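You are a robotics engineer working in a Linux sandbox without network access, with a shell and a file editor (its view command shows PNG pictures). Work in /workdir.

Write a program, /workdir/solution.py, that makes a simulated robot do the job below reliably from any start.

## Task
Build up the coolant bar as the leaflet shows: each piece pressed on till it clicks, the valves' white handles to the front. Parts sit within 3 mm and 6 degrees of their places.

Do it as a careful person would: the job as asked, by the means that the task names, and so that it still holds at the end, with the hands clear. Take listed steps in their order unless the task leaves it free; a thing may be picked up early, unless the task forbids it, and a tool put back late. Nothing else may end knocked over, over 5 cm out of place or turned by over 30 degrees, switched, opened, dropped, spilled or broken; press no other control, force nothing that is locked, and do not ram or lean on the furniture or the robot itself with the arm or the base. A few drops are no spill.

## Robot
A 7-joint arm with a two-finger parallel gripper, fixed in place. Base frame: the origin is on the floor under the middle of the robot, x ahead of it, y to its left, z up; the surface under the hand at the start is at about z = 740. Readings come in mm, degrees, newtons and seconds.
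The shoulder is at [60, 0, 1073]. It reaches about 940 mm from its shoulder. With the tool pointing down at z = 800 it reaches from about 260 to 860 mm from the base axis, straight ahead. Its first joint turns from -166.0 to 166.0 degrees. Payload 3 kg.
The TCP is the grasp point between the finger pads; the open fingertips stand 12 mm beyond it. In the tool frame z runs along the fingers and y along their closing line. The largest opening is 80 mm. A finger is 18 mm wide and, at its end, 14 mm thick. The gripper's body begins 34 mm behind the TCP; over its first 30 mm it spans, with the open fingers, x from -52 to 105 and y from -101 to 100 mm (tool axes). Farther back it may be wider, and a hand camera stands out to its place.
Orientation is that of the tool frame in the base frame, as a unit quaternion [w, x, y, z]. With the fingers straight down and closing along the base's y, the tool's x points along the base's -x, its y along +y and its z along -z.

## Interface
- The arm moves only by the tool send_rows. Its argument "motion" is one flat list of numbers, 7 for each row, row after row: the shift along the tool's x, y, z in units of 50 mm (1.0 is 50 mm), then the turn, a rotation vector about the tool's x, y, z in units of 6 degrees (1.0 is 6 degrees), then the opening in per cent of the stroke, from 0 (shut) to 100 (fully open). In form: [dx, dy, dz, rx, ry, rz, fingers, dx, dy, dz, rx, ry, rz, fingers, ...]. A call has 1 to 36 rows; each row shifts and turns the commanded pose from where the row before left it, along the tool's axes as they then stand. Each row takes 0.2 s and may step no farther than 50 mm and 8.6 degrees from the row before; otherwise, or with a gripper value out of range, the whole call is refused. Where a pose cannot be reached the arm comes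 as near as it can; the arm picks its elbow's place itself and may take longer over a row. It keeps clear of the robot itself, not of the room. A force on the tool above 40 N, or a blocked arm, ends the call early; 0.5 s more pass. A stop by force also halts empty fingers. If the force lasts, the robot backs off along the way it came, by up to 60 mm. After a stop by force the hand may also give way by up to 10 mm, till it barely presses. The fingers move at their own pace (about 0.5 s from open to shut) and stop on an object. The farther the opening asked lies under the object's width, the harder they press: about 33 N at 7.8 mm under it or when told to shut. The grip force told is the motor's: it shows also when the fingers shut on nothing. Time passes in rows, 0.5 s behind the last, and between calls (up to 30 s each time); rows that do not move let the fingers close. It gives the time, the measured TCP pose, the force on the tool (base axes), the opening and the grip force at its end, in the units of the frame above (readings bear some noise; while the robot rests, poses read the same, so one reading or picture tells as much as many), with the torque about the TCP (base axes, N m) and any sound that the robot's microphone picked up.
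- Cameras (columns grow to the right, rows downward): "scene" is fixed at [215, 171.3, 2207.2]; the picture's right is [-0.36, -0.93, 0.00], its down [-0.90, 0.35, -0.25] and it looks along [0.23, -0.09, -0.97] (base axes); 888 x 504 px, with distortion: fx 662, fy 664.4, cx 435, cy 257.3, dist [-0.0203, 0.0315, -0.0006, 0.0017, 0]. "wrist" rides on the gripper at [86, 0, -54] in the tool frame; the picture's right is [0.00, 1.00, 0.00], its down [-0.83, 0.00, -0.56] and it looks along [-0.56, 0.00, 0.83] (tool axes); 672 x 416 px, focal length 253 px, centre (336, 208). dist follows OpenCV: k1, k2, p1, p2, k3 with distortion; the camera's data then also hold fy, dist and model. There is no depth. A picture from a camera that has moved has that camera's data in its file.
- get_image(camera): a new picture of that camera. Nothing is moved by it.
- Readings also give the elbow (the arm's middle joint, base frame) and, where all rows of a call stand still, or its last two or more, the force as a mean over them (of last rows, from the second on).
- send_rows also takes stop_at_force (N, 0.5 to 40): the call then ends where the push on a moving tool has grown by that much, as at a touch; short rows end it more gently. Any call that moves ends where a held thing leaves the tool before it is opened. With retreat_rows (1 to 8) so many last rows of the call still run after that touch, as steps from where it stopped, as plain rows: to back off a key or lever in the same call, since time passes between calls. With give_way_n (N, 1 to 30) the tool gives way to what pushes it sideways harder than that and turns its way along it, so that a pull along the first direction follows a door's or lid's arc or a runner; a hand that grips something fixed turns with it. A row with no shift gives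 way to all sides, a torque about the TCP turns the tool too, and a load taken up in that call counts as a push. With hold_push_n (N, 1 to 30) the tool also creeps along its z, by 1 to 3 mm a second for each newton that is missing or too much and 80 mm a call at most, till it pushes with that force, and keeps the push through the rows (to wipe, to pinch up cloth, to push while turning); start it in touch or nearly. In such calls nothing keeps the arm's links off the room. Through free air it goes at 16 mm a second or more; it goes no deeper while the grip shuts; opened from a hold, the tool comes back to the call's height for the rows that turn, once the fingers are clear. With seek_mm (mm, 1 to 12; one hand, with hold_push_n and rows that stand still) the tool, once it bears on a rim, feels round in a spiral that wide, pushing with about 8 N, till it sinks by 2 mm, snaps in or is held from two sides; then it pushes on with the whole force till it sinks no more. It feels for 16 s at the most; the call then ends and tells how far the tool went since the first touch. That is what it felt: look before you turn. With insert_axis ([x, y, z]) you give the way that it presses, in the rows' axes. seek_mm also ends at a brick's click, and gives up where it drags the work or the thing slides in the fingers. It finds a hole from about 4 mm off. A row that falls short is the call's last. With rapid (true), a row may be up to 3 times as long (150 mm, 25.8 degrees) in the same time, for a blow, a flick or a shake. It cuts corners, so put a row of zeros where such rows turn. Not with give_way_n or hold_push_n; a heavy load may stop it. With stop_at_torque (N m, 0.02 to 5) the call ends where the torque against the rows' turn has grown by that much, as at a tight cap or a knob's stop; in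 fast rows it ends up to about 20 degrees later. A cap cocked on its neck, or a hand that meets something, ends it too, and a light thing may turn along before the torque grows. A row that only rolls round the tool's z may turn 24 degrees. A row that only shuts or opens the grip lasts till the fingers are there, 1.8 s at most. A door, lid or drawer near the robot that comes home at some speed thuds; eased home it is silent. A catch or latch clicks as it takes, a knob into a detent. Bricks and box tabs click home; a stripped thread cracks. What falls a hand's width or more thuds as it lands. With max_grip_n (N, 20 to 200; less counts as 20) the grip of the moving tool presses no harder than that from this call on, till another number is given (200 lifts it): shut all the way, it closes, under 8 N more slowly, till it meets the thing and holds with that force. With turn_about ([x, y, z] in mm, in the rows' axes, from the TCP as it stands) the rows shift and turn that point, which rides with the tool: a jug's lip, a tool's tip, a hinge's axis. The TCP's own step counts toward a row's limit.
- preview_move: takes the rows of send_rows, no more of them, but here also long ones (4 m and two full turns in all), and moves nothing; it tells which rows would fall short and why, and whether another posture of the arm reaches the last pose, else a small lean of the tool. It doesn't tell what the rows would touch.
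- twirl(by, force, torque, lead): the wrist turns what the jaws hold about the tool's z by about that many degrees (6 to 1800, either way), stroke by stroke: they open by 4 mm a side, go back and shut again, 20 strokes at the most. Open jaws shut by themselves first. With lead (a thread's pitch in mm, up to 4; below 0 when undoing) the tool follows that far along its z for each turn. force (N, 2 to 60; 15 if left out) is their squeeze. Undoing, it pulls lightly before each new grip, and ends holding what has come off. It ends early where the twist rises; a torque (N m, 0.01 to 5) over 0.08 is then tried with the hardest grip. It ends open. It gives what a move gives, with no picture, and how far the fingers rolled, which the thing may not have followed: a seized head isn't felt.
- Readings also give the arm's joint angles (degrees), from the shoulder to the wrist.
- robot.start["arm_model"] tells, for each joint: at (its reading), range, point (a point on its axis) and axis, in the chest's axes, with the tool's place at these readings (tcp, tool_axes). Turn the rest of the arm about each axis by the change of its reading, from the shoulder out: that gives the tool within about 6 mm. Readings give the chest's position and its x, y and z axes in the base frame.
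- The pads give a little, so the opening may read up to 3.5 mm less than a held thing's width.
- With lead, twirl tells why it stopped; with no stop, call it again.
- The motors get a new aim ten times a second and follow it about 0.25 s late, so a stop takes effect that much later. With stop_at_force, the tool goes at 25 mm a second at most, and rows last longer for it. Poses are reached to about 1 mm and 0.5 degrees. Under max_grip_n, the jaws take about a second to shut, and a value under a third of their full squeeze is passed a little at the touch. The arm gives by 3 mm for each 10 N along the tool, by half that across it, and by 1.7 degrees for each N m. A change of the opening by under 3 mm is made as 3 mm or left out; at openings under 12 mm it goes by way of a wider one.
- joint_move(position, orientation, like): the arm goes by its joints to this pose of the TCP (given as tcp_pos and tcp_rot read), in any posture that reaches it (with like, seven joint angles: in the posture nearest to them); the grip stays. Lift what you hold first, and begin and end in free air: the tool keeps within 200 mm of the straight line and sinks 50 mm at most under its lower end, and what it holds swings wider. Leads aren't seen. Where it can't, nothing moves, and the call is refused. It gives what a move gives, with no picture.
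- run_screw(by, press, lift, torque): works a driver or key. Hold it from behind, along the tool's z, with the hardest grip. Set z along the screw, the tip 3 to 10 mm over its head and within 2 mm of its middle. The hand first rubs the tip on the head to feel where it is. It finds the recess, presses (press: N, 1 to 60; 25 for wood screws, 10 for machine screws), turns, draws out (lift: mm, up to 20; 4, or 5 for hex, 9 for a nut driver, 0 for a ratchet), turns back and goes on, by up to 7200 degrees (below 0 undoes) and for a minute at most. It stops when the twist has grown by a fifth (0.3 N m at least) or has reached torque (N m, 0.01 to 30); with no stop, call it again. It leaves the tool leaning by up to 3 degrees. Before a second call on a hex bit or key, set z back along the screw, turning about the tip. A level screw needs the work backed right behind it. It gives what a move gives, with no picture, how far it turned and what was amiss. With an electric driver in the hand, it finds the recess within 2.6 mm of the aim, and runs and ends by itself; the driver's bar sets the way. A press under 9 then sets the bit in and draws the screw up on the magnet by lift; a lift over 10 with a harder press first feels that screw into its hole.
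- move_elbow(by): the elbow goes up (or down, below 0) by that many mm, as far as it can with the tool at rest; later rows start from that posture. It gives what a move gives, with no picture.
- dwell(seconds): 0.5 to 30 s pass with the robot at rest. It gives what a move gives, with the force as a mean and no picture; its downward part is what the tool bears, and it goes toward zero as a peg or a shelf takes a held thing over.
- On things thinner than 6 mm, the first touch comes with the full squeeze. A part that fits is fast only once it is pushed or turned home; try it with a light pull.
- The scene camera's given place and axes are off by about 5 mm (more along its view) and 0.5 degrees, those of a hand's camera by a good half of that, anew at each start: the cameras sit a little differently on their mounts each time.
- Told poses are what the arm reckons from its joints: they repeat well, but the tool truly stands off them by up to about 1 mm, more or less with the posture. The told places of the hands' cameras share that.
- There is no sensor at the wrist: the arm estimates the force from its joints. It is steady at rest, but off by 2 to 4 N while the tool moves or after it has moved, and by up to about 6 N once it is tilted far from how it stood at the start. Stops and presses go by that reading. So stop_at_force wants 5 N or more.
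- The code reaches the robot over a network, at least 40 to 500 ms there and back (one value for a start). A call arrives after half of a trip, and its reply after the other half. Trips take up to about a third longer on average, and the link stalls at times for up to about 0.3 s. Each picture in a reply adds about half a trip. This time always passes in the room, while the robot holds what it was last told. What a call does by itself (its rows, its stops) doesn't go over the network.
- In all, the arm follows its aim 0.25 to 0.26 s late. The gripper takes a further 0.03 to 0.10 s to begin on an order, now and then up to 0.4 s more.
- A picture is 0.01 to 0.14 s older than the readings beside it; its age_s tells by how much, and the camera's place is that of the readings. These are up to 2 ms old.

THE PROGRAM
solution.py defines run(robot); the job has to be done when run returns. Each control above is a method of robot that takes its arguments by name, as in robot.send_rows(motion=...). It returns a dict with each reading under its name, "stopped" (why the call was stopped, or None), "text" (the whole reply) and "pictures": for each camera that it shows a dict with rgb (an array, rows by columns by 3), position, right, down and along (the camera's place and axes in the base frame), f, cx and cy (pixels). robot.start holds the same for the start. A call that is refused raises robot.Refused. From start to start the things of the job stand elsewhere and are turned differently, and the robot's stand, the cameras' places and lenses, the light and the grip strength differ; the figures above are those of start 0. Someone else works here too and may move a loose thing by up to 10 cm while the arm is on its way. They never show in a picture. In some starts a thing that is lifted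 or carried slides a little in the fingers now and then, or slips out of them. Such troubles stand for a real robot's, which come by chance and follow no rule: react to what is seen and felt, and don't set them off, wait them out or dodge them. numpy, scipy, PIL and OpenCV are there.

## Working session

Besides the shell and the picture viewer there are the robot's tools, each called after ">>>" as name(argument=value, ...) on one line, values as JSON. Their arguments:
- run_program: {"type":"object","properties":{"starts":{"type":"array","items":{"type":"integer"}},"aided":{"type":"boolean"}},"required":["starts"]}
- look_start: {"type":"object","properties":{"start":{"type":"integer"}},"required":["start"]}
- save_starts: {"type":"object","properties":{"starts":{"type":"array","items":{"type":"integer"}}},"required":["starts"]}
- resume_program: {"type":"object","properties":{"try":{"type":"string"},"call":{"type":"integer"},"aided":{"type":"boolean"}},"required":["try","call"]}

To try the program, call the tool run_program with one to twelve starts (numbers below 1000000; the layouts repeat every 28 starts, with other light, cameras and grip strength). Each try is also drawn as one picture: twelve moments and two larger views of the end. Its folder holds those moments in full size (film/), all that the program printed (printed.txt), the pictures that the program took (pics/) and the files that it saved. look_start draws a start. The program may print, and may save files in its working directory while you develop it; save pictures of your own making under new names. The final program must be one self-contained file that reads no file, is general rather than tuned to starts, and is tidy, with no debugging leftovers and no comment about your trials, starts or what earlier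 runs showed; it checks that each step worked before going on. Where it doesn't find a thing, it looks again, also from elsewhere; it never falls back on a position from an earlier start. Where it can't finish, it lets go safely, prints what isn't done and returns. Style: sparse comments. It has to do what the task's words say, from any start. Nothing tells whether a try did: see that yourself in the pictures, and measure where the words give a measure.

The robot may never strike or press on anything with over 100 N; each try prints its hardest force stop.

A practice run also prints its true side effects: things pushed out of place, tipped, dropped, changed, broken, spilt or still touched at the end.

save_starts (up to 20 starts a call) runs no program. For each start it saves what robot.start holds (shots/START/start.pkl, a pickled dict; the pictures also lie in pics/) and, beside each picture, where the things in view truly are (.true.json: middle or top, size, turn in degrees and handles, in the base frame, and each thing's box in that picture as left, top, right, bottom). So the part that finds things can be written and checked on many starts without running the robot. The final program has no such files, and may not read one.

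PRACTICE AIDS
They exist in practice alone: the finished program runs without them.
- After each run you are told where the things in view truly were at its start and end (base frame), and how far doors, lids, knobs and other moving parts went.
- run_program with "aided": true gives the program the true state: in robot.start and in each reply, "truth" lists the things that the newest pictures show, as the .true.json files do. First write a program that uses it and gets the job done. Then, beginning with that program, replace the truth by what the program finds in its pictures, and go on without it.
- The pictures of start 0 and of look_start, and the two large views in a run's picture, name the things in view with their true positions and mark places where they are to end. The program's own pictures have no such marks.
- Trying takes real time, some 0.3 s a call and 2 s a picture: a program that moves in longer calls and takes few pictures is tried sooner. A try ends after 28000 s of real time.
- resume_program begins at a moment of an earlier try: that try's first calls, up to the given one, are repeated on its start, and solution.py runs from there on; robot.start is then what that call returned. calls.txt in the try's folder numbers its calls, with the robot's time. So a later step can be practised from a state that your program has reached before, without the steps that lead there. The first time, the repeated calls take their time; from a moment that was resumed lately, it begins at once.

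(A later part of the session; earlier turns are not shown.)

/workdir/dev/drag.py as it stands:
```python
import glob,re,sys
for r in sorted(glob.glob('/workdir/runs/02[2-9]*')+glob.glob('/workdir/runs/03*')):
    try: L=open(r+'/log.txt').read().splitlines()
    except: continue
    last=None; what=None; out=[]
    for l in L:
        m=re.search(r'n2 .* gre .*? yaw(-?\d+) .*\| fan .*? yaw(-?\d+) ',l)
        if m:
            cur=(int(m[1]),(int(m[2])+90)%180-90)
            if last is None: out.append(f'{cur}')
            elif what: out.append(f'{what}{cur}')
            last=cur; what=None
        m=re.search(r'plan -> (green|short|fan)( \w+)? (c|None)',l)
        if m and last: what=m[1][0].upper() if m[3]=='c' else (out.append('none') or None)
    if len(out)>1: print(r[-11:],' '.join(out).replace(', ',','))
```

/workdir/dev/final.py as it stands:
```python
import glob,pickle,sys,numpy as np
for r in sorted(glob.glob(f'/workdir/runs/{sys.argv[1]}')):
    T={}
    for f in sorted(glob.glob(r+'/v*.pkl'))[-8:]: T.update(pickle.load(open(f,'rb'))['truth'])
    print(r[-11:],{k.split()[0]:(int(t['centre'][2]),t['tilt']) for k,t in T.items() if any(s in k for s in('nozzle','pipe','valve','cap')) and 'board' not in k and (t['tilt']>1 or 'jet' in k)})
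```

>>> run_program(starts=[113,112,114,104,102,109,106,141], aided=true)

```text
start 113: the program ran to its end; ended at 1091 s after 707 calls; force stops 0; side effects: none; picture: runs/030_start113/film.png
truly, at the start (base frame, mm): blanking cap middle [663.0, 463.0, 752.0], turned 97.0 degrees; red valve middle [664.0, 389.0, 765.0], turned 57.0 degrees; green valve middle [577.0, 288.0, 781.0], turned -93.0 degrees; yellow valve middle [656.0, 297.0, 781.0], turned -69.0 degrees; long jointed pipe middle [655.0, -260.0, 823.0], turned -90.0 degrees; short jointed pipe middle [516.0, -125.0, 753.0], turned -118.0 degrees; medium jointed pipe middle [674.0, 144.0, 753.0], turned 26.0 degrees; jet nozzle middle [552.0, -396.0, 749.0], turned -50.0 degrees; fan nozzle middle [539.0, 109.0, 750.0], turned 79.0 degrees; rose nozzle middle [740.0, -273.0, 759.0], turned 144.0 degrees; leaflet middle [898.0, 104.0, 873.0], turned -81.0 degrees; pipe board middle [615.0, -260.0, 751.0], turned -90.0 degrees; valve board middle [618.0, 331.0, 751.0], turned -81.0 degrees
truly, at the end (base frame, mm): blanking cap middle [595.0, 83.0, 803.0], turned -13.0 degrees; red valve middle [587.0, 148.0, 820.0], turned -91.0 degrees; green valve middle [587.0, 17.0, 820.0], turned -89.0 degrees; yellow valve middle [587.0, -47.0, 819.0], turned -92.0 degrees; long jointed pipe middle [595.0, 147.0, 906.0], turned -50.0 degrees; short jointed pipe middle [596.0, 17.0, 863.0], turned -89.0 degrees; medium jointed pipe middle [595.0, -48.0, 885.0], turned -104.0 degrees; jet nozzle middle [595.0, 147.0, 990.0], turned 2.0 degrees; fan nozzle middle [596.0, 18.0, 902.0], turned 90.0 degrees; rose nozzle middle [595.0, -49.0, 940.0], turned 120.0 degrees;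 pipe board middle [615.0, -260.0, 751.0], turned -90.0 degrees
The coolant bar is built.
t 1090.7 mounted 10

start 112: the program ran to its end; ended at 1083 s after 703 calls; force stops 0; side effects: none; picture: runs/030_start112/film.png
truly, at the start (base frame, mm): blanking cap middle [696.0, 179.0, 752.0], turned -42.0 degrees; red valve middle [638.0, 367.0, 781.0], turned -77.0 degrees; green valve middle [480.0, 258.0, 750.0], turned 73.0 degrees; yellow valve middle [655.0, 291.0, 781.0], turned -65.0 degrees; long jointed pipe middle [705.0, -330.0, 823.0], turned -82.0 degrees; short jointed pipe middle [797.0, -378.0, 753.0], turned -61.0 degrees; medium jointed pipe middle [632.0, 31.0, 789.0], turned 129.0 degrees; jet nozzle middle [730.0, 2.0, 749.0], turned 16.0 degrees; fan nozzle middle [562.0, -346.0, 750.0], turned 105.0 degrees; rose nozzle middle [690.0, -174.0, 759.0], turned 39.0 degrees
truly, at the end (base frame, mm): blanking cap middle [595.0, 33.0, 803.0], turned -69.0 degrees; red valve middle [587.0, 97.0, 819.0], turned -88.0 degrees; green valve middle [587.0, -33.0, 820.0], turned -89.0 degrees; yellow valve middle [587.0, -97.0, 819.0], turned -91.0 degrees; long jointed pipe middle [595.0, 97.0, 906.0], turned -66.0 degrees; short jointed pipe middle [595.0, -33.0, 864.0], turned 131.0 degrees; medium jointed pipe middle [595.0, -98.0, 885.0], turned -3.0 degrees; jet nozzle middle [595.0, 97.0, 990.0], turned -28.0 degrees; fan nozzle middle [595.0, -33.0, 902.0], turned 90.0 degrees; rose nozzle middle [595.0, -98.0, 940.0], turned -57.0 degrees
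Trying again: no clear way for the arm.
The coolant bar is built.
t 1082.9 mounted 10

start 114: the program ran to its end; ended at 1630 s after 1010 calls; force stops 0; side effects: none; picture: runs/030_start114/film.png
truly, at the start (base frame, mm): blanking cap middle [129.0, 658.0, 752.0], turned 90.0 degrees; red valve middle [276.0, 837.0, 781.0], turned -66.0 degrees; green valve middle [199.0, 705.0, 755.0], turned -163.0 degrees; yellow valve middle [308.0, 766.0, 781.0], turned -54.0 degrees; long jointed pipe middle [643.0, 294.0, 823.0], turned -41.0 degrees; short jointed pipe middle [587.0, 407.0, 753.0], turned 30.0 degrees; medium jointed pipe middle [509.0, 334.0, 753.0], turned -67.0 degrees; jet nozzle middle [802.0, 206.0, 749.0], turned 26.0 degrees; fan nozzle middle [769.0, 335.0, 750.0], turned 70.0 degrees; rose nozzle middle [513.0, 217.0, 755.0], turned 135.0 degrees; pipe board middle [617.0, 264.0, 751.0], turned -41.0 degrees; leaflet middle [651.0, 607.0, 873.0], turned -42.0 degrees
truly, at the end (base frame, mm): blanking cap middle [398.0, 514.0, 803.0], turned -9.0 degrees; red valve middle [346.0, 555.0, 819.0], turned -45.0 degrees; green valve middle [438.0, 463.0, 820.0], turned -45.0 degrees; yellow valve middle [484.0, 417.0, 820.0], turned -46.0 degrees; long jointed pipe middle [352.0, 560.0, 906.0], turned 6.0 degrees; short jointed pipe middle [444.0, 468.0, 864.0], turned -25.0 degrees; medium jointed pipe middle [490.0, 422.0, 885.0], turned 32.0 degrees; fan nozzle middle [445.0, 468.0, 902.0], turned 136.0 degrees; rose nozzle middle [491.0, 422.0, 941.0], turned 175.0 degrees; pipe board middle [617.0, 264.0, 751.0], turned -41.0 degrees; leaflet middle [651.0, 607.0, 873.0], turned -42.0 degrees
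Trying again: a move was stopped: stopped in row 6: the held thing left the tool; the commanded pose is now the measured one.
Trying again: a move was stopped: the held thing left the tool; the commanded pose is now the measured one.
Trying again: a move was stopped: the held thing left the tool; the commanded pose is now the measured one.
The coolant bar is built.
t 1629.4 mounted 10

start 104: the program ran to its end; ended at 1464 s after 965 calls; force stops 0; side effects: none; picture: runs/030_start104/film.png
truly, at the start (base frame, mm): blanking cap middle [445.0, 632.0, 752.0], turned 128.0 degrees; red valve middle [274.0, 632.0, 761.0], turned 104.0 degrees; green valve middle [299.0, 479.0, 761.0], turned -162.0 degrees; yellow valve middle [353.0, 569.0, 781.0], turned -4.0 degrees; long jointed pipe middle [810.0, 161.0, 823.0], turned -47.0 degrees; short jointed pipe middle [659.0, 199.0, 753.0], turned -102.0 degrees; medium jointed pipe middle [676.0, 394.0, 753.0], turned -2.0 degrees; jet nozzle middle [629.0, 170.0, 749.0], turned 73.0 degrees; fan nozzle middle [767.0, 235.0, 764.0], turned -69.0 degrees; rose nozzle middle [858.0, 264.0, 759.0], turned 71.0 degrees; valve board middle [306.0, 549.0, 751.0], turned -16.0 degrees
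truly, at the end (base frame, mm): blanking cap middle [539.0, 373.0, 803.0], turned 135.0 degrees; red valve middle [487.0, 414.0, 819.0], turned -46.0 degrees; green valve middle [579.0, 321.0, 819.0], turned -44.0 degrees; yellow valve middle [625.0, 275.0, 819.0], turned -45.0 degrees; long jointed pipe middle [493.0, 420.0, 906.0], turned -44.0 degrees; short jointed pipe middle [585.0, 327.0, 863.0], turned 62.0 degrees; medium jointed pipe middle [631.0, 281.0, 885.0], turned -78.0 degrees; jet nozzle middle [492.0, 421.0, 990.0], turned 157.0 degrees; fan nozzle middle [585.0, 327.0, 902.0], turned 135.0 degrees; rose nozzle middle [631.0, 282.0, 940.0], turned -144.0 degrees; pipe board middle [780.0, 134.0, 751.0], turned -47.0 degrees
Trying again: the green valve could not be made out.
Trying again: the rose did not click.
The coolant bar is built.
t 1464.3 mounted 10

start 102: the program ran to its end; ended at 1073 s after 727 calls; force stops 0; side effects: none; picture: runs/030_start102/film.png
truly, at the start (base frame, mm): blanking cap middle [421.0, 646.0, 752.0], turned 31.0 degrees; red valve middle [308.0, 751.0, 781.0], turned -63.0 degrees; green valve middle [183.0, 563.0, 750.0], turned -93.0 degrees; yellow valve middle [343.0, 682.0, 781.0], turned -51.0 degrees; long jointed pipe middle [751.0, 279.0, 823.0], turned -40.0 degrees; short jointed pipe middle [541.0, 321.0, 753.0], turned -71.0 degrees; medium jointed pipe middle [662.0, 395.0, 753.0], turned -170.0 degrees; jet nozzle middle [779.0, 335.0, 749.0], turned 168.0 degrees; fan nozzle middle [591.0, 418.0, 750.0], turned 151.0 degrees; rose nozzle middle [717.0, 195.0, 771.0], turned 131.0 degrees
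truly, at the end (base frame, mm): blanking cap middle [433.0, 479.0, 803.0], turned 9.0 degrees; red valve middle [382.0, 519.0, 819.0], turned -45.0 degrees; green valve middle [474.0, 427.0, 819.0], turned -43.0 degrees; yellow valve middle [519.0, 381.0, 819.0], turned -44.0 degrees; long jointed pipe middle [388.0, 525.0, 906.0], turned 49.0 degrees; short jointed pipe middle [479.0, 432.0, 864.0], turned -43.0 degrees; medium jointed pipe middle [525.0, 387.0, 885.0], turned -29.0 degrees; jet nozzle middle [388.0, 525.0, 989.0], turned 0.0 degrees; fan nozzle middle [479.0, 432.0, 902.0], turned 135.0 degrees; rose nozzle middle [525.0, 388.0, 940.0], turned 103.0 degrees
Trying again: something has been moved.
The coolant bar is built.
t 1073.2 mounted 10

start 109: the program ran to its end; ended at 1324 s after 829 calls; force stops 0; side effects: none; picture: runs/030_start109/film.png
truly, at the start (base frame, mm): blanking cap middle [610.0, 466.0, 752.0], turned -62.0 degrees; red valve middle [348.0, 602.0, 781.0], turned -54.0 degrees; green valve middle [298.0, 434.0, 750.0], turned -8.0 degrees; yellow valve middle [394.0, 540.0, 781.0], turned -42.0 degrees; long jointed pipe middle [762.0, 181.0, 823.0], turned -43.0 degrees; short jointed pipe middle [715.0, 198.0, 765.0], turned -14.0 degrees; medium jointed pipe middle [512.0, 383.0, 753.0], turned -73.0 degrees; jet nozzle middle [768.0, -6.0, 749.0], turned -74.0 degrees; fan nozzle middle [561.0, 493.0, 750.0], turned -30.0 degrees; rose nozzle middle [578.0, 279.0, 759.0], turned 119.0 degrees; valve board middle [345.0, 553.0, 751.0], turned -54.0 degrees
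truly, at the end (base frame, mm): blanking cap middle [539.0, 444.0, 803.0], turned 122.0 degrees; red valve middle [487.0, 484.0, 819.0], turned -47.0 degrees; green valve middle [579.0, 392.0, 820.0], turned -45.0 degrees; yellow valve middle [626.0, 346.0, 819.0], turned -44.0 degrees; long jointed pipe middle [493.0, 490.0, 906.0], turned -62.0 degrees; short jointed pipe middle [585.0, 398.0, 863.0], turned -97.0 degrees; medium jointed pipe middle [631.0, 352.0, 885.0], turned -90.0 degrees; jet nozzle middle [493.0, 490.0, 989.0], turned -48.0 degrees; fan nozzle middle [585.0, 398.0, 901.0], turned 131.0 degrees; rose nozzle middle [632.0, 352.0, 940.0], turned -18.0 degrees; pipe board middle [734.0, 151.0, 751.0], turned -43.0 degrees; valve board middle [344.0, 553.0, 751.0], turned -54.0 degrees
The coolant bar is built.
t 1323.3 mounted 10

start 106: the program ran to its end; ended at 1132 s after 758 calls; force stops 0; side effects: none; picture: runs/030_start106/film.png
truly, at the start (base frame, mm): blanking cap middle [532.0, 626.0, 752.0], turned 56.0 degrees; red valve middle [298.0, 727.0, 781.0], turned -34.0 degrees; green valve middle [315.0, 619.0, 781.0], turned -46.0 degrees; yellow valve middle [362.0, 683.0, 781.0], turned -22.0 degrees; long jointed pipe middle [836.0, 273.0, 823.0], turned -47.0 degrees; short jointed pipe middle [735.0, 97.0, 753.0], turned 99.0 degrees; medium jointed pipe middle [716.0, 386.0, 753.0], turned -53.0 degrees; jet nozzle middle [578.0, 503.0, 749.0], turned -174.0 degrees; fan nozzle middle [658.0, 360.0, 750.0], turned 14.0 degrees; rose nozzle middle [709.0, 207.0, 759.0], turned -163.0 degrees
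truly, at the end (base frame, mm): blanking cap middle [504.0, 479.0, 803.0], turned -56.0 degrees; red valve middle [452.0, 519.0, 819.0], turned -45.0 degrees; green valve middle [544.0, 427.0, 819.0], turned -44.0 degrees; yellow valve middle [590.0, 382.0, 819.0], turned -46.0 degrees; long jointed pipe middle [458.0, 525.0, 906.0], turned -88.0 degrees; short jointed pipe middle [549.0, 433.0, 863.0], turned -30.0 degrees; medium jointed pipe middle [596.0, 387.0, 885.0], turned -38.0 degrees; jet nozzle middle [458.0, 525.0, 989.0], turned -120.0 degrees; fan nozzle middle [549.0, 434.0, 901.0], turned 134.0 degrees; rose nozzle middle [596.0, 387.0, 940.0], turned -65.0 degrees
The coolant bar is built.
t 1131.5 mounted 10

start 141: the program ran to its end; ended at 1122 s after 686 calls; force stops 0; side effects: none; picture: runs/030_start141/film.png
truly, at the start (base frame, mm): blanking cap middle [663.0, 463.0, 752.0], turned 97.0 degrees; red valve middle [663.0, 389.0, 765.0], turned 57.0 degrees; green valve middle [577.0, 288.0, 781.0], turned -93.0 degrees; yellow valve middle [656.0, 298.0, 781.0], turned -69.0 degrees; long jointed pipe middle [655.0, -260.0, 823.0], turned -90.0 degrees; short jointed pipe middle [516.0, -125.0, 753.0], turned -118.0 degrees; medium jointed pipe middle [674.0, 144.0, 753.0], turned 26.0 degrees; jet nozzle middle [552.0, -396.0, 749.0], turned -50.0 degrees; fan nozzle middle [539.0, 109.0, 750.0], turned 79.0 degrees; rose nozzle middle [740.0, -273.0, 759.0], turned 144.0 degrees; valve board middle [618.0, 332.0, 751.0], turned -81.0 degrees
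truly, at the end (base frame, mm): blanking cap middle [595.0, 83.0, 803.0], turned 18.0 degrees; red valve middle [587.0, 148.0, 819.0], turned -91.0 degrees; green valve middle [587.0, 18.0, 819.0], turned -89.0 degrees; yellow valve middle [587.0, -47.0, 819.0], turned -92.0 degrees; long jointed pipe middle [595.0, 148.0, 906.0], turned -138.0 degrees; short jointed pipe middle [596.0, 18.0, 863.0], turned -90.0 degrees; medium jointed pipe middle [595.0, -47.0, 885.0], turned -106.0 degrees; jet nozzle middle [595.0, 148.0, 989.0], turned -13.0 degrees; fan nozzle middle [596.0, 18.0, 902.0], turned 91.0 degrees; rose nozzle middle [595.0, -47.0, 940.0], turned 124.0 degrees; pipe board middle [615.0, -260.0, 751.0], turned -90.0 degrees
The coolant bar is built.
t 1121.2 mounted 10
```

View /workdir/runs/030_start114/film.png

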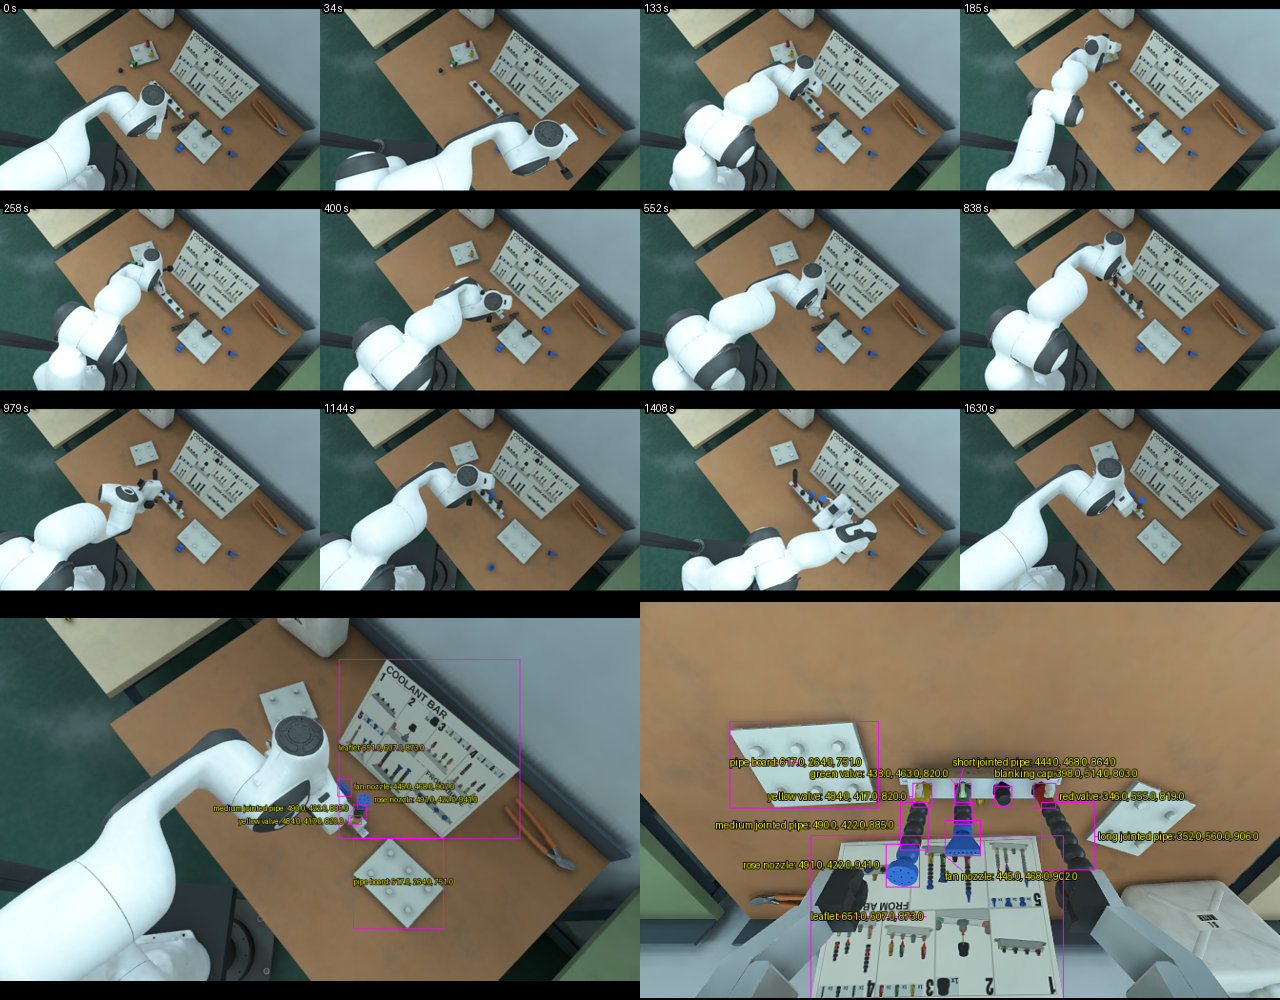

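```bash
cd /workdir; cat dev/lg.sh; dev/lg.sh 030 114 | cut -c1-220 | tail -75; python3 dev/final.py '030*'
```

```text
#!/bin/bash
# lg.sh run start [-v]
f=/workdir/runs/$1_start$2/log.txt
grep -v '^  *File\|^    [a-z~^ ]*[~^]\|Traceback\|^    [a-z]\|^$' $f | if [ "$3" = -v ]; then cat; else grep -v 'send_rows stopped None \[\]'; fi | sed 's/  */ /g; s/\[ /[/g; s/ \]/]/g; s/; the commanded pose is now the measured one//'
 1316 c812 fit_stack -> v133 n2 sh[100] shift[-0.1 0.2 -0.1] cap top[0. -0.1] lean[0. -0.3] r0.2 m0.1 err [0.1 0.7 -0.5] tilt 0.3/0
 1316 c812 true_up 5
 1327 c819 fit_stack -> v135 n2 sh[85 95] shift[0.3 -0.1 -0.2] 
 1327 c819 fit_stack -> v135 n2 sh[86 95] shift[0.3 -0. -0.3] 
 1327 c819 fit_stack -> v135 n2 sh[88 95] shift[0.3 -0. -0.3] red top[0.1 -0.1] lean[0.2 -0.1] yaw0 r0.5 m0.1 err [0.6 0. 0.2] tilt 0.2/0 yaw 0 | lon top[0.4 0.4] lean[0.1 0.2] r-0.5 m0.4 err [0.5 -0.4 -0.4] tilt 0.2/0
 1327 c819 true_up 6
 1340 c828 fit_stack -> v137 n2 sh[92 97 85] shift[0.1 0.1 -0.] 
 1340 c828 fit_stack -> v137 n2 sh[95 97 85] shift[0.1 0.1 -0.1] 
 1340 c828 fit_stack -> v137 n2 sh[94 98 86] shift[0. 0.1 -0.1] gre top[0.2 0.3] lean[0.2 0.3] yaw-1 r0.2 m0.3 err [0.7 0.4 -1.1] tilt 0.4/1 yaw -1 | sho top[0.7 0.5] lean[0.6 0.3] r-0.1 m0.3 err [0.7 0.8 -1.4] tilt 0.7/
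 1340 c828 true_up 7
 1353 c837 fit_stack -> v139 n2 sh[88 95] shift[0.2 0.1 -0.1] 
 1353 c837 fit_stack -> v139 n2 sh[88 95] shift[0.2 0.1 -0.] 
 1353 c837 fit_stack -> v139 n2 sh[88 94] shift[0.2 0.1 0.1] yel top[0. -0.1] lean[0. -0.1] yaw-1 r0.6 m0.2 err [0.5 0.4 0.3] tilt 0.1/0 yaw 0 | med top[0.4 0.3] lean[0.2 0.3] r-0.3 m0.3 err [0.4 -0.1 -0.6] tilt 0.4/0
 1353 c837 plan -> rose c9.4(1.6,1.8) lean-98 z6 w25/36 tilt15 3s
 1353 c837 plan -> rose c9.5(1.5,1.9) lean-98 z6 w25/36 tilt15 3s
 1353 c837 take rose
 1372 c846 watch -> v141 err [-0.4 0.4 -1.] tilt 82.0/82
 1372 c846 plan -> rose c7.4(1.3,2.1) lean-98 z6 w25/36 tilt15 2s
 1381 c852 close_on -> w 24.8 F [-0.2 -2. 0.2]
 1384 c853 mount 
 1400 c861 in_hand -> v142 sh0.62 moved [-1. 0. -1.3] [0. -0. -0.] err [-1.3 1.1 0.7] tilt 0.2/4
 1406 c863 in_hand -> v143 sh0.38 moved [0.5 -0. 0.3] [-0. 0. 0.] err [-1.4 2. -0.4] tilt 0.3/3
 1406 c863 anchor -> [-0.1 -0.4 -0.2]
 1411 c867 press tilt 97 dir [-0.7 0.7] q [26 47 -4 94 79 112 -142] idle [1. 2.5 1.3]
 1421 c875 send_rows stopped None ['heard: snap'] [-0.6 0.3 0.1] [-0.2, 2.6, 13.8] 24.5
 1422 c876 press -> True rot [-0.3 -0.1 -0.2]
 1422 c877 fit_stack -> v144 n1 sh[0 52] shift[-0.1 0.1 -0.2] yel top[0.5 0.] lean[0.7 0.] yaw-1 r0.7 m0.3 err [0.7 0.2 0.3] tilt 0.7/1 yaw 0 | med top[-0.8 0.3] lean[-0.9 0.2] r-0.3 m0.3 err [-0.8 1.1 -0.6] tilt 0.9/1 |
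 1423 c879 fit_stack -> v145 n1 sh[0 55] shift[-0.1 0. -0.5] yel top[0.9 0.6] lean[1.2 0.8] yaw-1 r0.0 m0.4 err [1.1 0.3 -0.2] tilt 1.4/1 yaw 0 | med top[-1.1 1.] lean[-1.4 0.3] r0.0 m0.5 err [-0.4 1.6 -0.8] tilt 1.4/1 |
 1424 c881 fit_stack -> v146 n1 sh[0 55] shift[-0.1 0.2 -0.5] yel top[1.8 0.] lean[2.3 0.1] yaw-1 r0.0 m0.7 err [1.2 0.8 -1.3] tilt 2.3/2 yaw 0 | med top[-1. 0.7] lean[-1.8 0.4] r0.0 m0.5 err [-0.3 1.9 -0.9] tilt 1.9/2 |
 1431 c885 true_up 7
 1448 c896 fit_stack -> v148 n2 sh[87 98 93] shift[-0.4 0.3 0.1] 
 1448 c896 fit_stack -> v148 n2 sh[86 98 93] shift[-0.4 0.3 0.1] 
 1448 c896 fit_stack -> v148 n2 sh[87 98 93] shift[-0.4 0.3 0.2] yel top[1.2 -0.2] lean[1.5 -0.3] yaw-0 r0.6 m0.4 err [0.9 0.9 -0.7] tilt 1.5/2 yaw 1 | med top[3.8 -0.8] lean[1.7 -0.4] r-0.4 m1.5 err [0.5 0.8 -0.7] tilt 
 1448 c896 trim medium pipe
 1448 c896 plan -> medium pipe c4.8(1.4,1.4) lean-60 z72 w25/36 tilt61 13s
 1470 c902 anchor -> [-0.2 0. 0.1]
 1476 c907 close_on -> w 24.8 F [0.6 0.1 1.5]
 1495 c920 fit_stack -> v151 n2 sh[86 99 94] shift[0. 0.2 -0.1] 
 1495 c920 fit_stack -> v151 n2 sh[86 99 93] shift[0. 0.2 -0.] 
 1495 c920 fit_stack -> v151 n2 sh[81 100 93] shift[0. 0.2 0.] yel top[-0. 0.1] lean[-0. 0.1] yaw-0 r0.6 m0.2 err [0.6 0.4 -0.7] tilt 0.1/0 yaw 1 | med top[0.5 0.4] lean[0.3 0.2] r-0.4 m0.2 err [0.5 0.9 -0.7] tilt 0.4/0 
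 1495 c920 plan -> jet c11.0(1.1,3.2) lean-98 z6 w25/36 tilt7 2s
 1495 c920 take jet
 1508 c928 watch -> v153 err [0.9 0.8 -0.1] tilt 105.0/105
 1508 c928 plan -> jet c8.6(0.8,3.2) lean-98 z6 w25/36 tilt8 1s
 1516 c934 close_on -> w 24.5 F [-0.8 0.7 0.4]
 1518 c935 mount 
 1533 c942 in_hand -> v154 sh0.90 moved [0.4 0. 0.6] [0. 0. -0.] err [-0.6 -1.2 -1.9] tilt 0.3/2
 1539 c944 in_hand -> v155 sh1.00 moved [0.1 -0. 0.] [-0. -0. 0.] err [-1.3 -1.1 -2.] tilt 0.3/2
 1539 c944 anchor -> [-0.5 0.3 -0.1]
 1544 c948 press tilt 98 dir [0.9 0.5] q [121 30 -47 130 -125 63 -189] idle [-0.8 0.4 -0.7]
 1552 c956 send_rows stopped None ['heard: snap'] [-0.1 0.7 -0.8] [0.0, -0.6, 12.3] 24.5
 1554 c957 press -> True rot [-0.5 0.2 -0.1]
 1554 c958 fit_stack -> v156 n1 sh[0 41] shift[0.2 0.2 -0.1] red top[0.4 -1.4] lean[0.5 -1.8] yaw0 r0.5 m0.6 err [0.2 -0.6 -0.1] tilt 1.9/0 yaw 0 | lon top[1.2 2.2] lean[0.3 1.6] r-0.5 m0.5 err [-0. 0.4 -0.5] tilt 1.7/0 
 1559 c961 true_up 5
 1575 c972 fit_stack -> v158 n2 sh[92 96 95] shift[0.4 0.1 -0.5] 
 1575 c972 fit_stack -> v158 n2 sh[92 96 96] shift[0.3 0.1 -0.4] 
 1575 c972 fit_stack -> v158 n2 sh[93 95 94] shift[0.1 0.2 -0.3] red top[0.1 0.1] lean[0.1 0.1] yaw-0 r0.2 m0.1 err [0.6 0.1 -0.1] tilt 0.2/0 yaw 0 | lon top[0.4 0.5] lean[0.2 0.2] r-0.4 m0.2 err [0.5 0.7 -0.6] tilt 0.2/
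 1575 c972 true_up 4
 1588 c981 fit_stack -> v160 n2 sh[100] shift[-0.2 0.1 -0.1] 
 1588 c981 fit_stack -> v160 n2 sh[100] shift[-0.2 0.1 -0.1] 
 1588 c981 fit_stack -> v160 n2 sh[100] shift[-0.2 0.1 -0.1] cap top[-0. -0.1] lean[-0.1 -0.6] r0.2 m0.2 err [0.1 0.7 -0.6] tilt 0.6/0
 1588 c981 true_up 5
 1599 c990 fit_stack -> v162 n2 sh[94 97 93] shift[0.6 0.1 -0.4] 
 1599 c990 fit_stack -> v162 n2 sh[89 96 95] shift[0.4 0.1 -0.2] 
 1599 c990 fit_stack -> v162 n2 sh[93 95 95] shift[0.4 0.2 -0.2] red top[0.1 0.] lean[0.1 0.] yaw-0 r0.2 m0.1 err [0.6 0.1 -0.1] tilt 0.1/0 yaw -0 | lon top[0.4 0.4] lean[0.2 0.2] r-0.5 m0.2 err [0.5 0.7 -0.7] tilt 0.2/0
 1599 c990 true_up 6
 1614 c1000 fit_stack -> v164 n2 sh[87 94 94] shift[-0.1 -0. 0.] 
 1614 c1000 fit_stack -> v164 n2 sh[87 93 92] shift[-0.1 0. 0.] 
 1614 c1000 fit_stack -> v164 n2 sh[86 95 92] shift[-0.2 0.1 0.1] gre top[0.3 0.2] lean[0.4 0.2] yaw0 r0.6 m0.2 err [0.8 0.2 -0.6] tilt 0.5/1 yaw 0 | sho top[0.3 0.5] lean[0. 0.4] r-0.7 m0.3 err [0.6 0.8 -1.4] tilt 0.4/1
 1614 c1000 true_up 7
 1625 c1007 fit_stack -> v166 n2 sh[88 99 92] shift[0.2 -0.1 -0.4] 
 1625 c1007 fit_stack -> v166 n2 sh[90 99 93] shift[0.2 -0.1 -0.4] 
 1625 c1007 fit_stack -> v166 n2 sh[89 99 93] shift[0.2 -0.1 -0.2] yel top[0.1 0.1] lean[0.1 0.1] yaw-1 r0.8 m0.2 err [0.6 0.4 -0.5] tilt 0.1/0 yaw 1 | med top[0.6 0.4] lean[0.3 0.2] r-0.7 m0.2 err [0.5 0.9 -0.8] tilt 0.
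 1625 c1007 withdraw 
 1629 c1010 END ['cap', 'fan', 'green valve', 'jet', 'long pipe', 'medium pipe', 'red valve', 'rose', 'short pipe', 'yellow valve']
30_start102 {'jet': (989, 1)}
30_start104 {'jet': (990, 0)}
30_start106 {'jet': (989, 0)}
30_start109 {'jet': (989, 0)}
30_start112 {'jet': (990, 1)}
30_start113 {'jet': (990, 1)}
30_start114 {'jet': (990, 3), 'rose': (941, 2)}
30_start141 {'jet': (989, 0)}
```

```bash
cd /workdir; python3 dev/drag.py 2>&1 | tail -15; echo; dev/lg.sh 030 112 | grep -n -B14 -A6 'TROUBLE' | cut -c1-240 | head -60; echo ------; dev/lg.sh 030 104 | grep -n -B22 -A3 'TROUBLE' | cut -c1-220 | head -90; grep -c REFUSED runs/030*/log.txt
```

```text
028_start84 (-1,16) F(-5,1) G(0,6) F(-3,1)
028_start85 (-1,-35) F(16,0) none F(17,-1) none none
028_start86 (2,-2) F(2,-2) G(0,-4) F(1,0)
028_start89 (-2,-9) F(-1,-1)
028_start90 (-2,16) F(-7,0) G(0,8) F(-3,0)
028_start91 (0,4) F(-1,2)
028_start93 (-2,13) F(-4,0) G(0,4) F(-2,0)
028_start94 (1,-7) F(2,0)
028_start95 (-1,24) F(-5,0) G(0,6) F(-3,0)
30_start102 (-1,-29) F(10,0) G(-1,-10) F(1,-1)
30_start104 (0,-1) F(0,0)
30_start109 (-1,-18) F(4,-1) G(0,-5) F(2,-1) G(0,-2)
30_start112 (1,-3) F(2,0)
30_start113 (1,4) F(1,0)
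30_start114 (-3,0) G(0,2) F(-1,0)

215- 943 c602 in_hand -> v95 sh0.71 moved [0.8 0.1 0.6] [0. -0. -0.] err [-0.6 2.4 -0.1] tilt 0.3/1
216- 949 c604 in_hand -> v96 sh0.65 moved [0.1 0.1 0.] [0. -0. 0.] err [-1.3 1.6 -0.4] tilt 0.2/1
217- 949 c604 anchor -> [0.7 -0.4 -1.]
218- 953 c608 press tilt 68 dir [-0.5 0.8] q [-33 32 30 101 38 94 -134] idle [2.6 2.1 2.9]
219- 963 c617 send_rows stopped None ['heard: snap'] [-1. 0.1 0.] [2.7, 0.0, 14.8] 25.0
220- 964 c618 press -> True rot [-0. -0.2 -0.]
221- 964 c619 fit_stack -> v97 n1 sh[0 62] shift[0.1 -0.1 -0.9] red top[-0.3 -0.8] lean[-0.3 -1.1] yaw1 r0.2 m0.5 err [-1.1 1.6 -0.3] tilt 1.1/0 yaw -1 | lon top[0.2 -0.9] lean[0.2 -0.] r-0.7 m0.5 err [-0.7 1.7 -0.9] tilt 0.2/0 | jet top[0.
222- 965 c621 fit_stack -> v98 n1 sh[0 64] shift[0. -0.1 -0.4] red top[-0.5 -1.1] lean[-0.7 -1.5] yaw1 r0.0 m0.6 err [-1.3 1.8 -0.5] tilt 1.6/0 yaw -1 | lon top[0.8 -0.5] lean[0.6 0.3] r0.0 m0.5 err [-1.6 1.6 -0.4] tilt 0.6/0 | jet top[-0. 
223- 966 c623 fit_stack -> v99 n1 sh[0 63] shift[-0.1 -0. -0.5] red top[-0.7 -0.7] lean[-0.9 -0.8] yaw1 r0.0 m0.5 err [-1. 1.9 -0.4] tilt 1.3/0 yaw -1 | lon top[-0.7 0.4] lean[0. 0.5] r0.0 m0.4 err [-0.9 1.4 -0.4] tilt 0.5/0 | jet top[0. 0.
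224- 972 c627 true_up 5
225- 985 c636 fit_stack -> v101 n2 sh[92 98 96] shift[-0.5 1.1 -0.3] 
226- 985 c636 fit_stack -> v101 n2 sh[90 98 95] shift[-0.5 1. -0.6] 
227- 985 c636 fit_stack -> v101 n2 sh[89 99 93] shift[-0.4 0.9 -0.8] red top[0.2 0.] lean[0.3 0.] yaw1 r0.1 m0.3 err [-0.7 1.4 -0.3] tilt 0.3/0 yaw -1 | lon top[0.4 0.4] lean[0.1 0.2] r-0.9 m0.2 err [-0.6 1.4 -1.3] tilt 0.2/0 | jet top[-0.1
228- 985 c636 true_up 4
229: 985 c636 true_up TROUBLE no clear way for the arm
230- 985 c636 recover 
231- 985 c636 withdraw 
232- 985 c636 survey 
233- 1025 c663 survey -> v107 eye [-2.2 -0.1 1.4 -5. -1.6 -6.1] missing [] 3s
234- 1025 c663 true_up 4
235- 1044 c674 fit_stack -> v109 n2 sh[100] shift[-0. -1.3 0.3] 
------
41- 228 c125 press -> True rot [0. -0.2 0.1]
42- 228 c126 fit_stack -> v22 n1 sh[76] shift[-1.3 0.7 -0.] red top[-1.2 0.1] lean[-1.6 0.1] yaw-165 r-0.0 m48.5 err [-1.5 1.5 -0.2] tilt 1.6/2 yaw 7
43- 229 c128 fit_stack -> v23 n1 sh[72] shift[-1.3 1. 0.1] red top[-0.1 -0.] lean[-0.1 -0.] yaw-165 r-0.0 m48.5 err [-1.1 2.1 -0.1] tilt 0.1/0 yaw 7
44- 233 c131 true_up 5
45- 247 c141 fit_stack -> v25 n2 sh[91] shift[0. -0.3 0.] 
46- 247 c141 fit_stack -> v25 n2 sh[91] shift[0. -0.3 0.] 
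47- 247 c141 fit_stack -> v25 n2 sh[92] shift[-0. -0.3 0.1] red top[-0.1 -0.7] lean[-0.2 -0.9] yaw-172 r0.3 m50.7 err [-0.5 1.3 0.3] tilt 0.9/0 yaw -0
48- 247 c141 trim red valve
49- 247 c141 plan -> red valve c0.6(0.4,0.4) lean0 z31 w22/33 tilt1 6s
50- 259 c146 anchor -> [0.4 0.2 -0.2]
51- 264 c150 close_on -> w 22.1 F [-1.9 -2. -0.8]
52- 293 c164 fit_stack -> v28 n2 sh[89] shift[0. -0. 0.1] 
53- 293 c164 fit_stack -> v28 n2 sh[88] shift[0. -0. 0.1] 
54- 293 c164 fit_stack -> v28 n2 sh[86] shift[0.1 -0.1 0.1] red top[0.3 -1.1] lean[0.4 -1.5] yaw-1 r0.9 m0.8 err [0.1 1.2 -0.4] tilt 1.5/1 yaw 0
55- 293 c164 plan -> green valve c7.6(0.7,3.7) lean-53 z12 w25/36 tilt38 3s
56- 293 c164 take green valve
57- 304 c171 watch -> v30 err [-0.3 -0.2 0.5] tilt 93.0/90
58- 304 c171 plan -> green valve c8.5(1.6,2.2) lean75 z8 w25/36 tilt18 4s
59- 320 c180 watch -> v32 err [-0.4 1.7 1.1] tilt 89.8/90
60- 320 c180 plan -> green valve c6.5(1.6,2.3) lean-53 z12 w25/36 tilt38 3s
61- 336 c189 watch -> v34 err [0.1 0.1 0.5] tilt 93.0/90
62- 336 c189 plan -> green valve c8.5(1.6,2.2) lean75 z8 w25/36 tilt18 5s
63: 342 c190 take TROUBLE the green valve could not be made out
64- 342 c190 recover 
65- 342 c190 withdraw 
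66- 342 c190 survey 
--
212- 1010 c648 trim fan
213- 1010 c648 plan -> fan c0.6(0.5,0.5) lean0 z37 w8/19 tilt0 3s
214- 1022 c654 anchor -> [0. 0.2 0.5]
215- 1028 c659 close_on -> w 8.5 F [-0.9 -3.3 -1.]
216- 1043 c671 fit_stack -> v107 n2 sh[88 95 82] shift[0. -0. -0.3] 
217- 1043 c671 fit_stack -> v107 n2 sh[84 97 82] shift[0. -0. -0.3] 
218- 1043 c671 fit_stack -> v107 n2 sh[83 98 82] shift[0.1 -0. -0.3] gre top[-0.1 -0.4] lean[-0.1 -0.5] yaw0 r0.3 m0.2 err [0.3 1.7 0.1] tilt 0.5/0 yaw -1 | sho top[0. -0.7] lean[0.2 -0.4] r-0.5 m0.3 err [-0.4 1. -0.4] t
219- 1043 c671 plan -> rose c3.3(1.8,0.8) lean-30 z36 w33/44 tilt31 3s
220- 1043 c671 take rose
221- 1057 c679 watch -> v109 err [-0. 0.9 -0.1] tilt 0.0/0
222- 1057 c679 plan -> rose c1.1(1.6,0.8) lean-30 z36 w33/44 tilt30 1s
223- 1066 c685 close_on -> w 32.4 F [0. 0.5 -1.4]
224- 1068 c686 mount 
225- 1076 c691 in_hand -> v110 sh0.85 moved [-0. -0. -0.7] [-0. -1. 0.] err [-0.8 1.3 0.3] tilt 1.0/0
226- 1081 c693 in_hand -> v111 sh0.82 moved [0.2 -0.1 -0.2] [-0.1 0. 0.] err [-0.2 0.6 0.1] tilt 0.4/1
227- 1081 c693 anchor -> [-0.8 -1.7 -2.5]
228- 1085 c697 press tilt 29 dir [-0.1 0.5] q [-1 23 24 108 26 52 -100] idle [-0.8 -2.8 -0.4]
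229- 1090 c702 press -> False rot [-0.1 0. -0.1]
230- 1094 c706 press tilt 29 dir [-0.1 0.5] q [-1 23 24 108 26 51 -101] idle [-0.2 -1.3 0.3]
231- 1099 c711 press -> False rot [0.2 0. 0.2]
232- 1101 c713 press tilt 29 dir [-0.1 0.5] q [-2 22 24 108 26 51 -102] idle [-0.3 -2.4 1.5]
233- 1106 c718 press -> False rot [-0.2 0.2 0.2]
234: 1106 c718 mount TROUBLE the rose did not click
235- 1106 c718 recover 
236- 1106 c718 withdraw 
237- 1110 c719 park 
runs/030_start102/log.txt:0
runs/030_start104/log.txt:0
runs/030_start106/log.txt:0
runs/030_start109/log.txt:0
runs/030_start112/log.txt:0
runs/030_start113/log.txt:0
runs/030_start114/log.txt:0
runs/030_start141/log.txt:0
```

```bash
cd /workdir; grep -h "trim\b\|trim " runs/030*/log.txt | awk '{print $4,$5}' | sort | uniq -c; grep -A1 " trim " runs/030*/log.txt | grep "plan ->" | cut -c1-160
```

```text
      8 fan 
      8 green valve
      1 jet 
      2 long pipe
      6 medium pipe
      5 red valve
      1 rose 
      1 short pipe
      1 yellow valve
runs/030_start102/log.txt-   363 c222    plan -> green valve c0.6(0.4,0.4) lean0 z31 w22/33 tilt2 6s
runs/030_start102/log.txt-   762 c508    plan -> fan c0.3(0.3,0.3) lean0 z37 w8/19 tilt2 3s
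runs/030_start102/log.txt-   794 c530    plan -> green valve c8.4(2.3,2.3) lean-45 z34 w6/17 tilt45 11s
runs/030_start102/log.txt-   845 c560    plan -> fan c1.0(0.9,0.9) lean0 z37 w8/19 tilt1 3s
runs/030_start104/log.txt-   247 c141    plan -> red valve c0.6(0.4,0.4) lean0 z31 w22/33 tilt1 6s
runs/030_start104/log.txt-   484 c287    plan -> green valve c0.5(0.3,0.3) lean0 z31 w22/33 tilt2 6s
runs/030_start104/log.txt-   724 c464    plan -> medium pipe c1.7(1.1,1.1) lean0 z74 w25/36 tilt2 7s
runs/030_start104/log.txt-   763 c490    plan -> medium pipe c1.0(0.5,0.5) lean0 z74 w25/36 tilt1 7s
runs/030_start104/log.txt-   877 c568    plan -> long pipe c1.2(0.4,0.4) lean0 z117 w25/36 tilt0 9s
runs/030_start104/log.txt-  1010 c648    plan -> fan c0.6(0.5,0.5) lean0 z37 w8/19 tilt0 3s
runs/030_start104/log.txt-  1220 c795    plan -> yellow valve c4.9(1.7,1.7) lean-60 z31 w22/33 tilt56 8s
runs/030_start106/log.txt-   372 c207    plan -> red valve c0.7(0.5,0.5) lean0 z31 w22/33 tilt2 4s
runs/030_start106/log.txt-   678 c440    plan -> medium pipe c1.8(1.3,1.3) lean0 z74 w25/36 tilt2 6s
runs/030_start106/log.txt-   785 c515    plan -> long pipe c1.7(0.8,0.8) lean0 z117 w25/36 tilt1 8s
runs/030_start106/log.txt-   977 c647    plan -> rose c0.8(0.7,0.7) lean0 z36 w33/44 tilt1 4s
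runs/030_start109/log.txt-   441 c242    plan -> green valve c0.7(0.4,0.4) lean0 z31 w22/33 tilt6 5s
runs/030_start109/log.txt-   864 c528    plan -> fan c0.9(0.8,0.8) lean0 z37 w8/19 tilt1 3s
runs/030_start109/log.txt-   900 c552    plan -> green valve c6.4(2.9,2.9) lean-60 z31 w22/33 tilt60 8s
runs/030_start109/log.txt-   949 c581    plan -> fan c0.6(0.5,0.5) lean0 z37 w8/19 tilt1 3s
runs/030_start109/log.txt-  1137 c706    plan -> jet c2.5(0.9,0.9) lean-38 z11 w25/36 tilt38 4s
runs/030_start109/log.txt-  1210 c756    plan -> green valve c7.7(1.5,1.5) lean-45 z34 w6/17 tilt45 9s
runs/030_start112/log.txt-   732 c475    plan -> fan c0.6(0.6,0.6) lean0 z37 w8/19 tilt2 3s
runs/030_start113/log.txt-   332 c185    plan -> red valve c0.7(0.5,0.5) lean0 z31 w22/33 tilt1 6s
runs/030_start113/log.txt-   667 c417    plan -> medium pipe c1.1(0.5,0.5) lean0 z74 w25/36 tilt1 8s
runs/030_start113/log.txt-   862 c542    plan -> fan c0.7(0.6,0.6) lean0 z37 w8/19 tilt1 4s
runs/030_start114/log.txt-   238 c135    plan -> red valve c1.3(1.1,1.1) lean0 z31 w22/33 tilt2 5s
runs/030_start114/log.txt-   362 c215    plan -> green valve c0.7(0.5,0.5) lean0 z31 w22/33 tilt0 5s
runs/030_start114/log.txt-   662 c407    plan -> short pipe c0.8(0.5,0.5) lean0 z31 w25/36 tilt1 5s
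runs/030_start114/log.txt-   961 c600    plan -> green valve c6.2(2.8,2.8) lean-60 z31 w22/33 tilt60 10s
runs/030_start114/log.txt-  1015 c629    plan -> fan c0.4(0.3,0.3) lean0 z37 w8/19 tilt2 3s
runs/030_start114/log.txt-  1448 c896    plan -> medium pipe c4.8(1.4,1.4) lean-60 z72 w25/36 tilt61 13s
runs/030_start141/log.txt-   351 c187    plan -> red valve c0.7(0.5,0.5) lean0 z31 w22/33 tilt0 6s
runs/030_start141/log.txt-   703 c418    plan -> medium pipe c1.1(0.5,0.5) lean0 z74 w25/36 tilt1 8s
```

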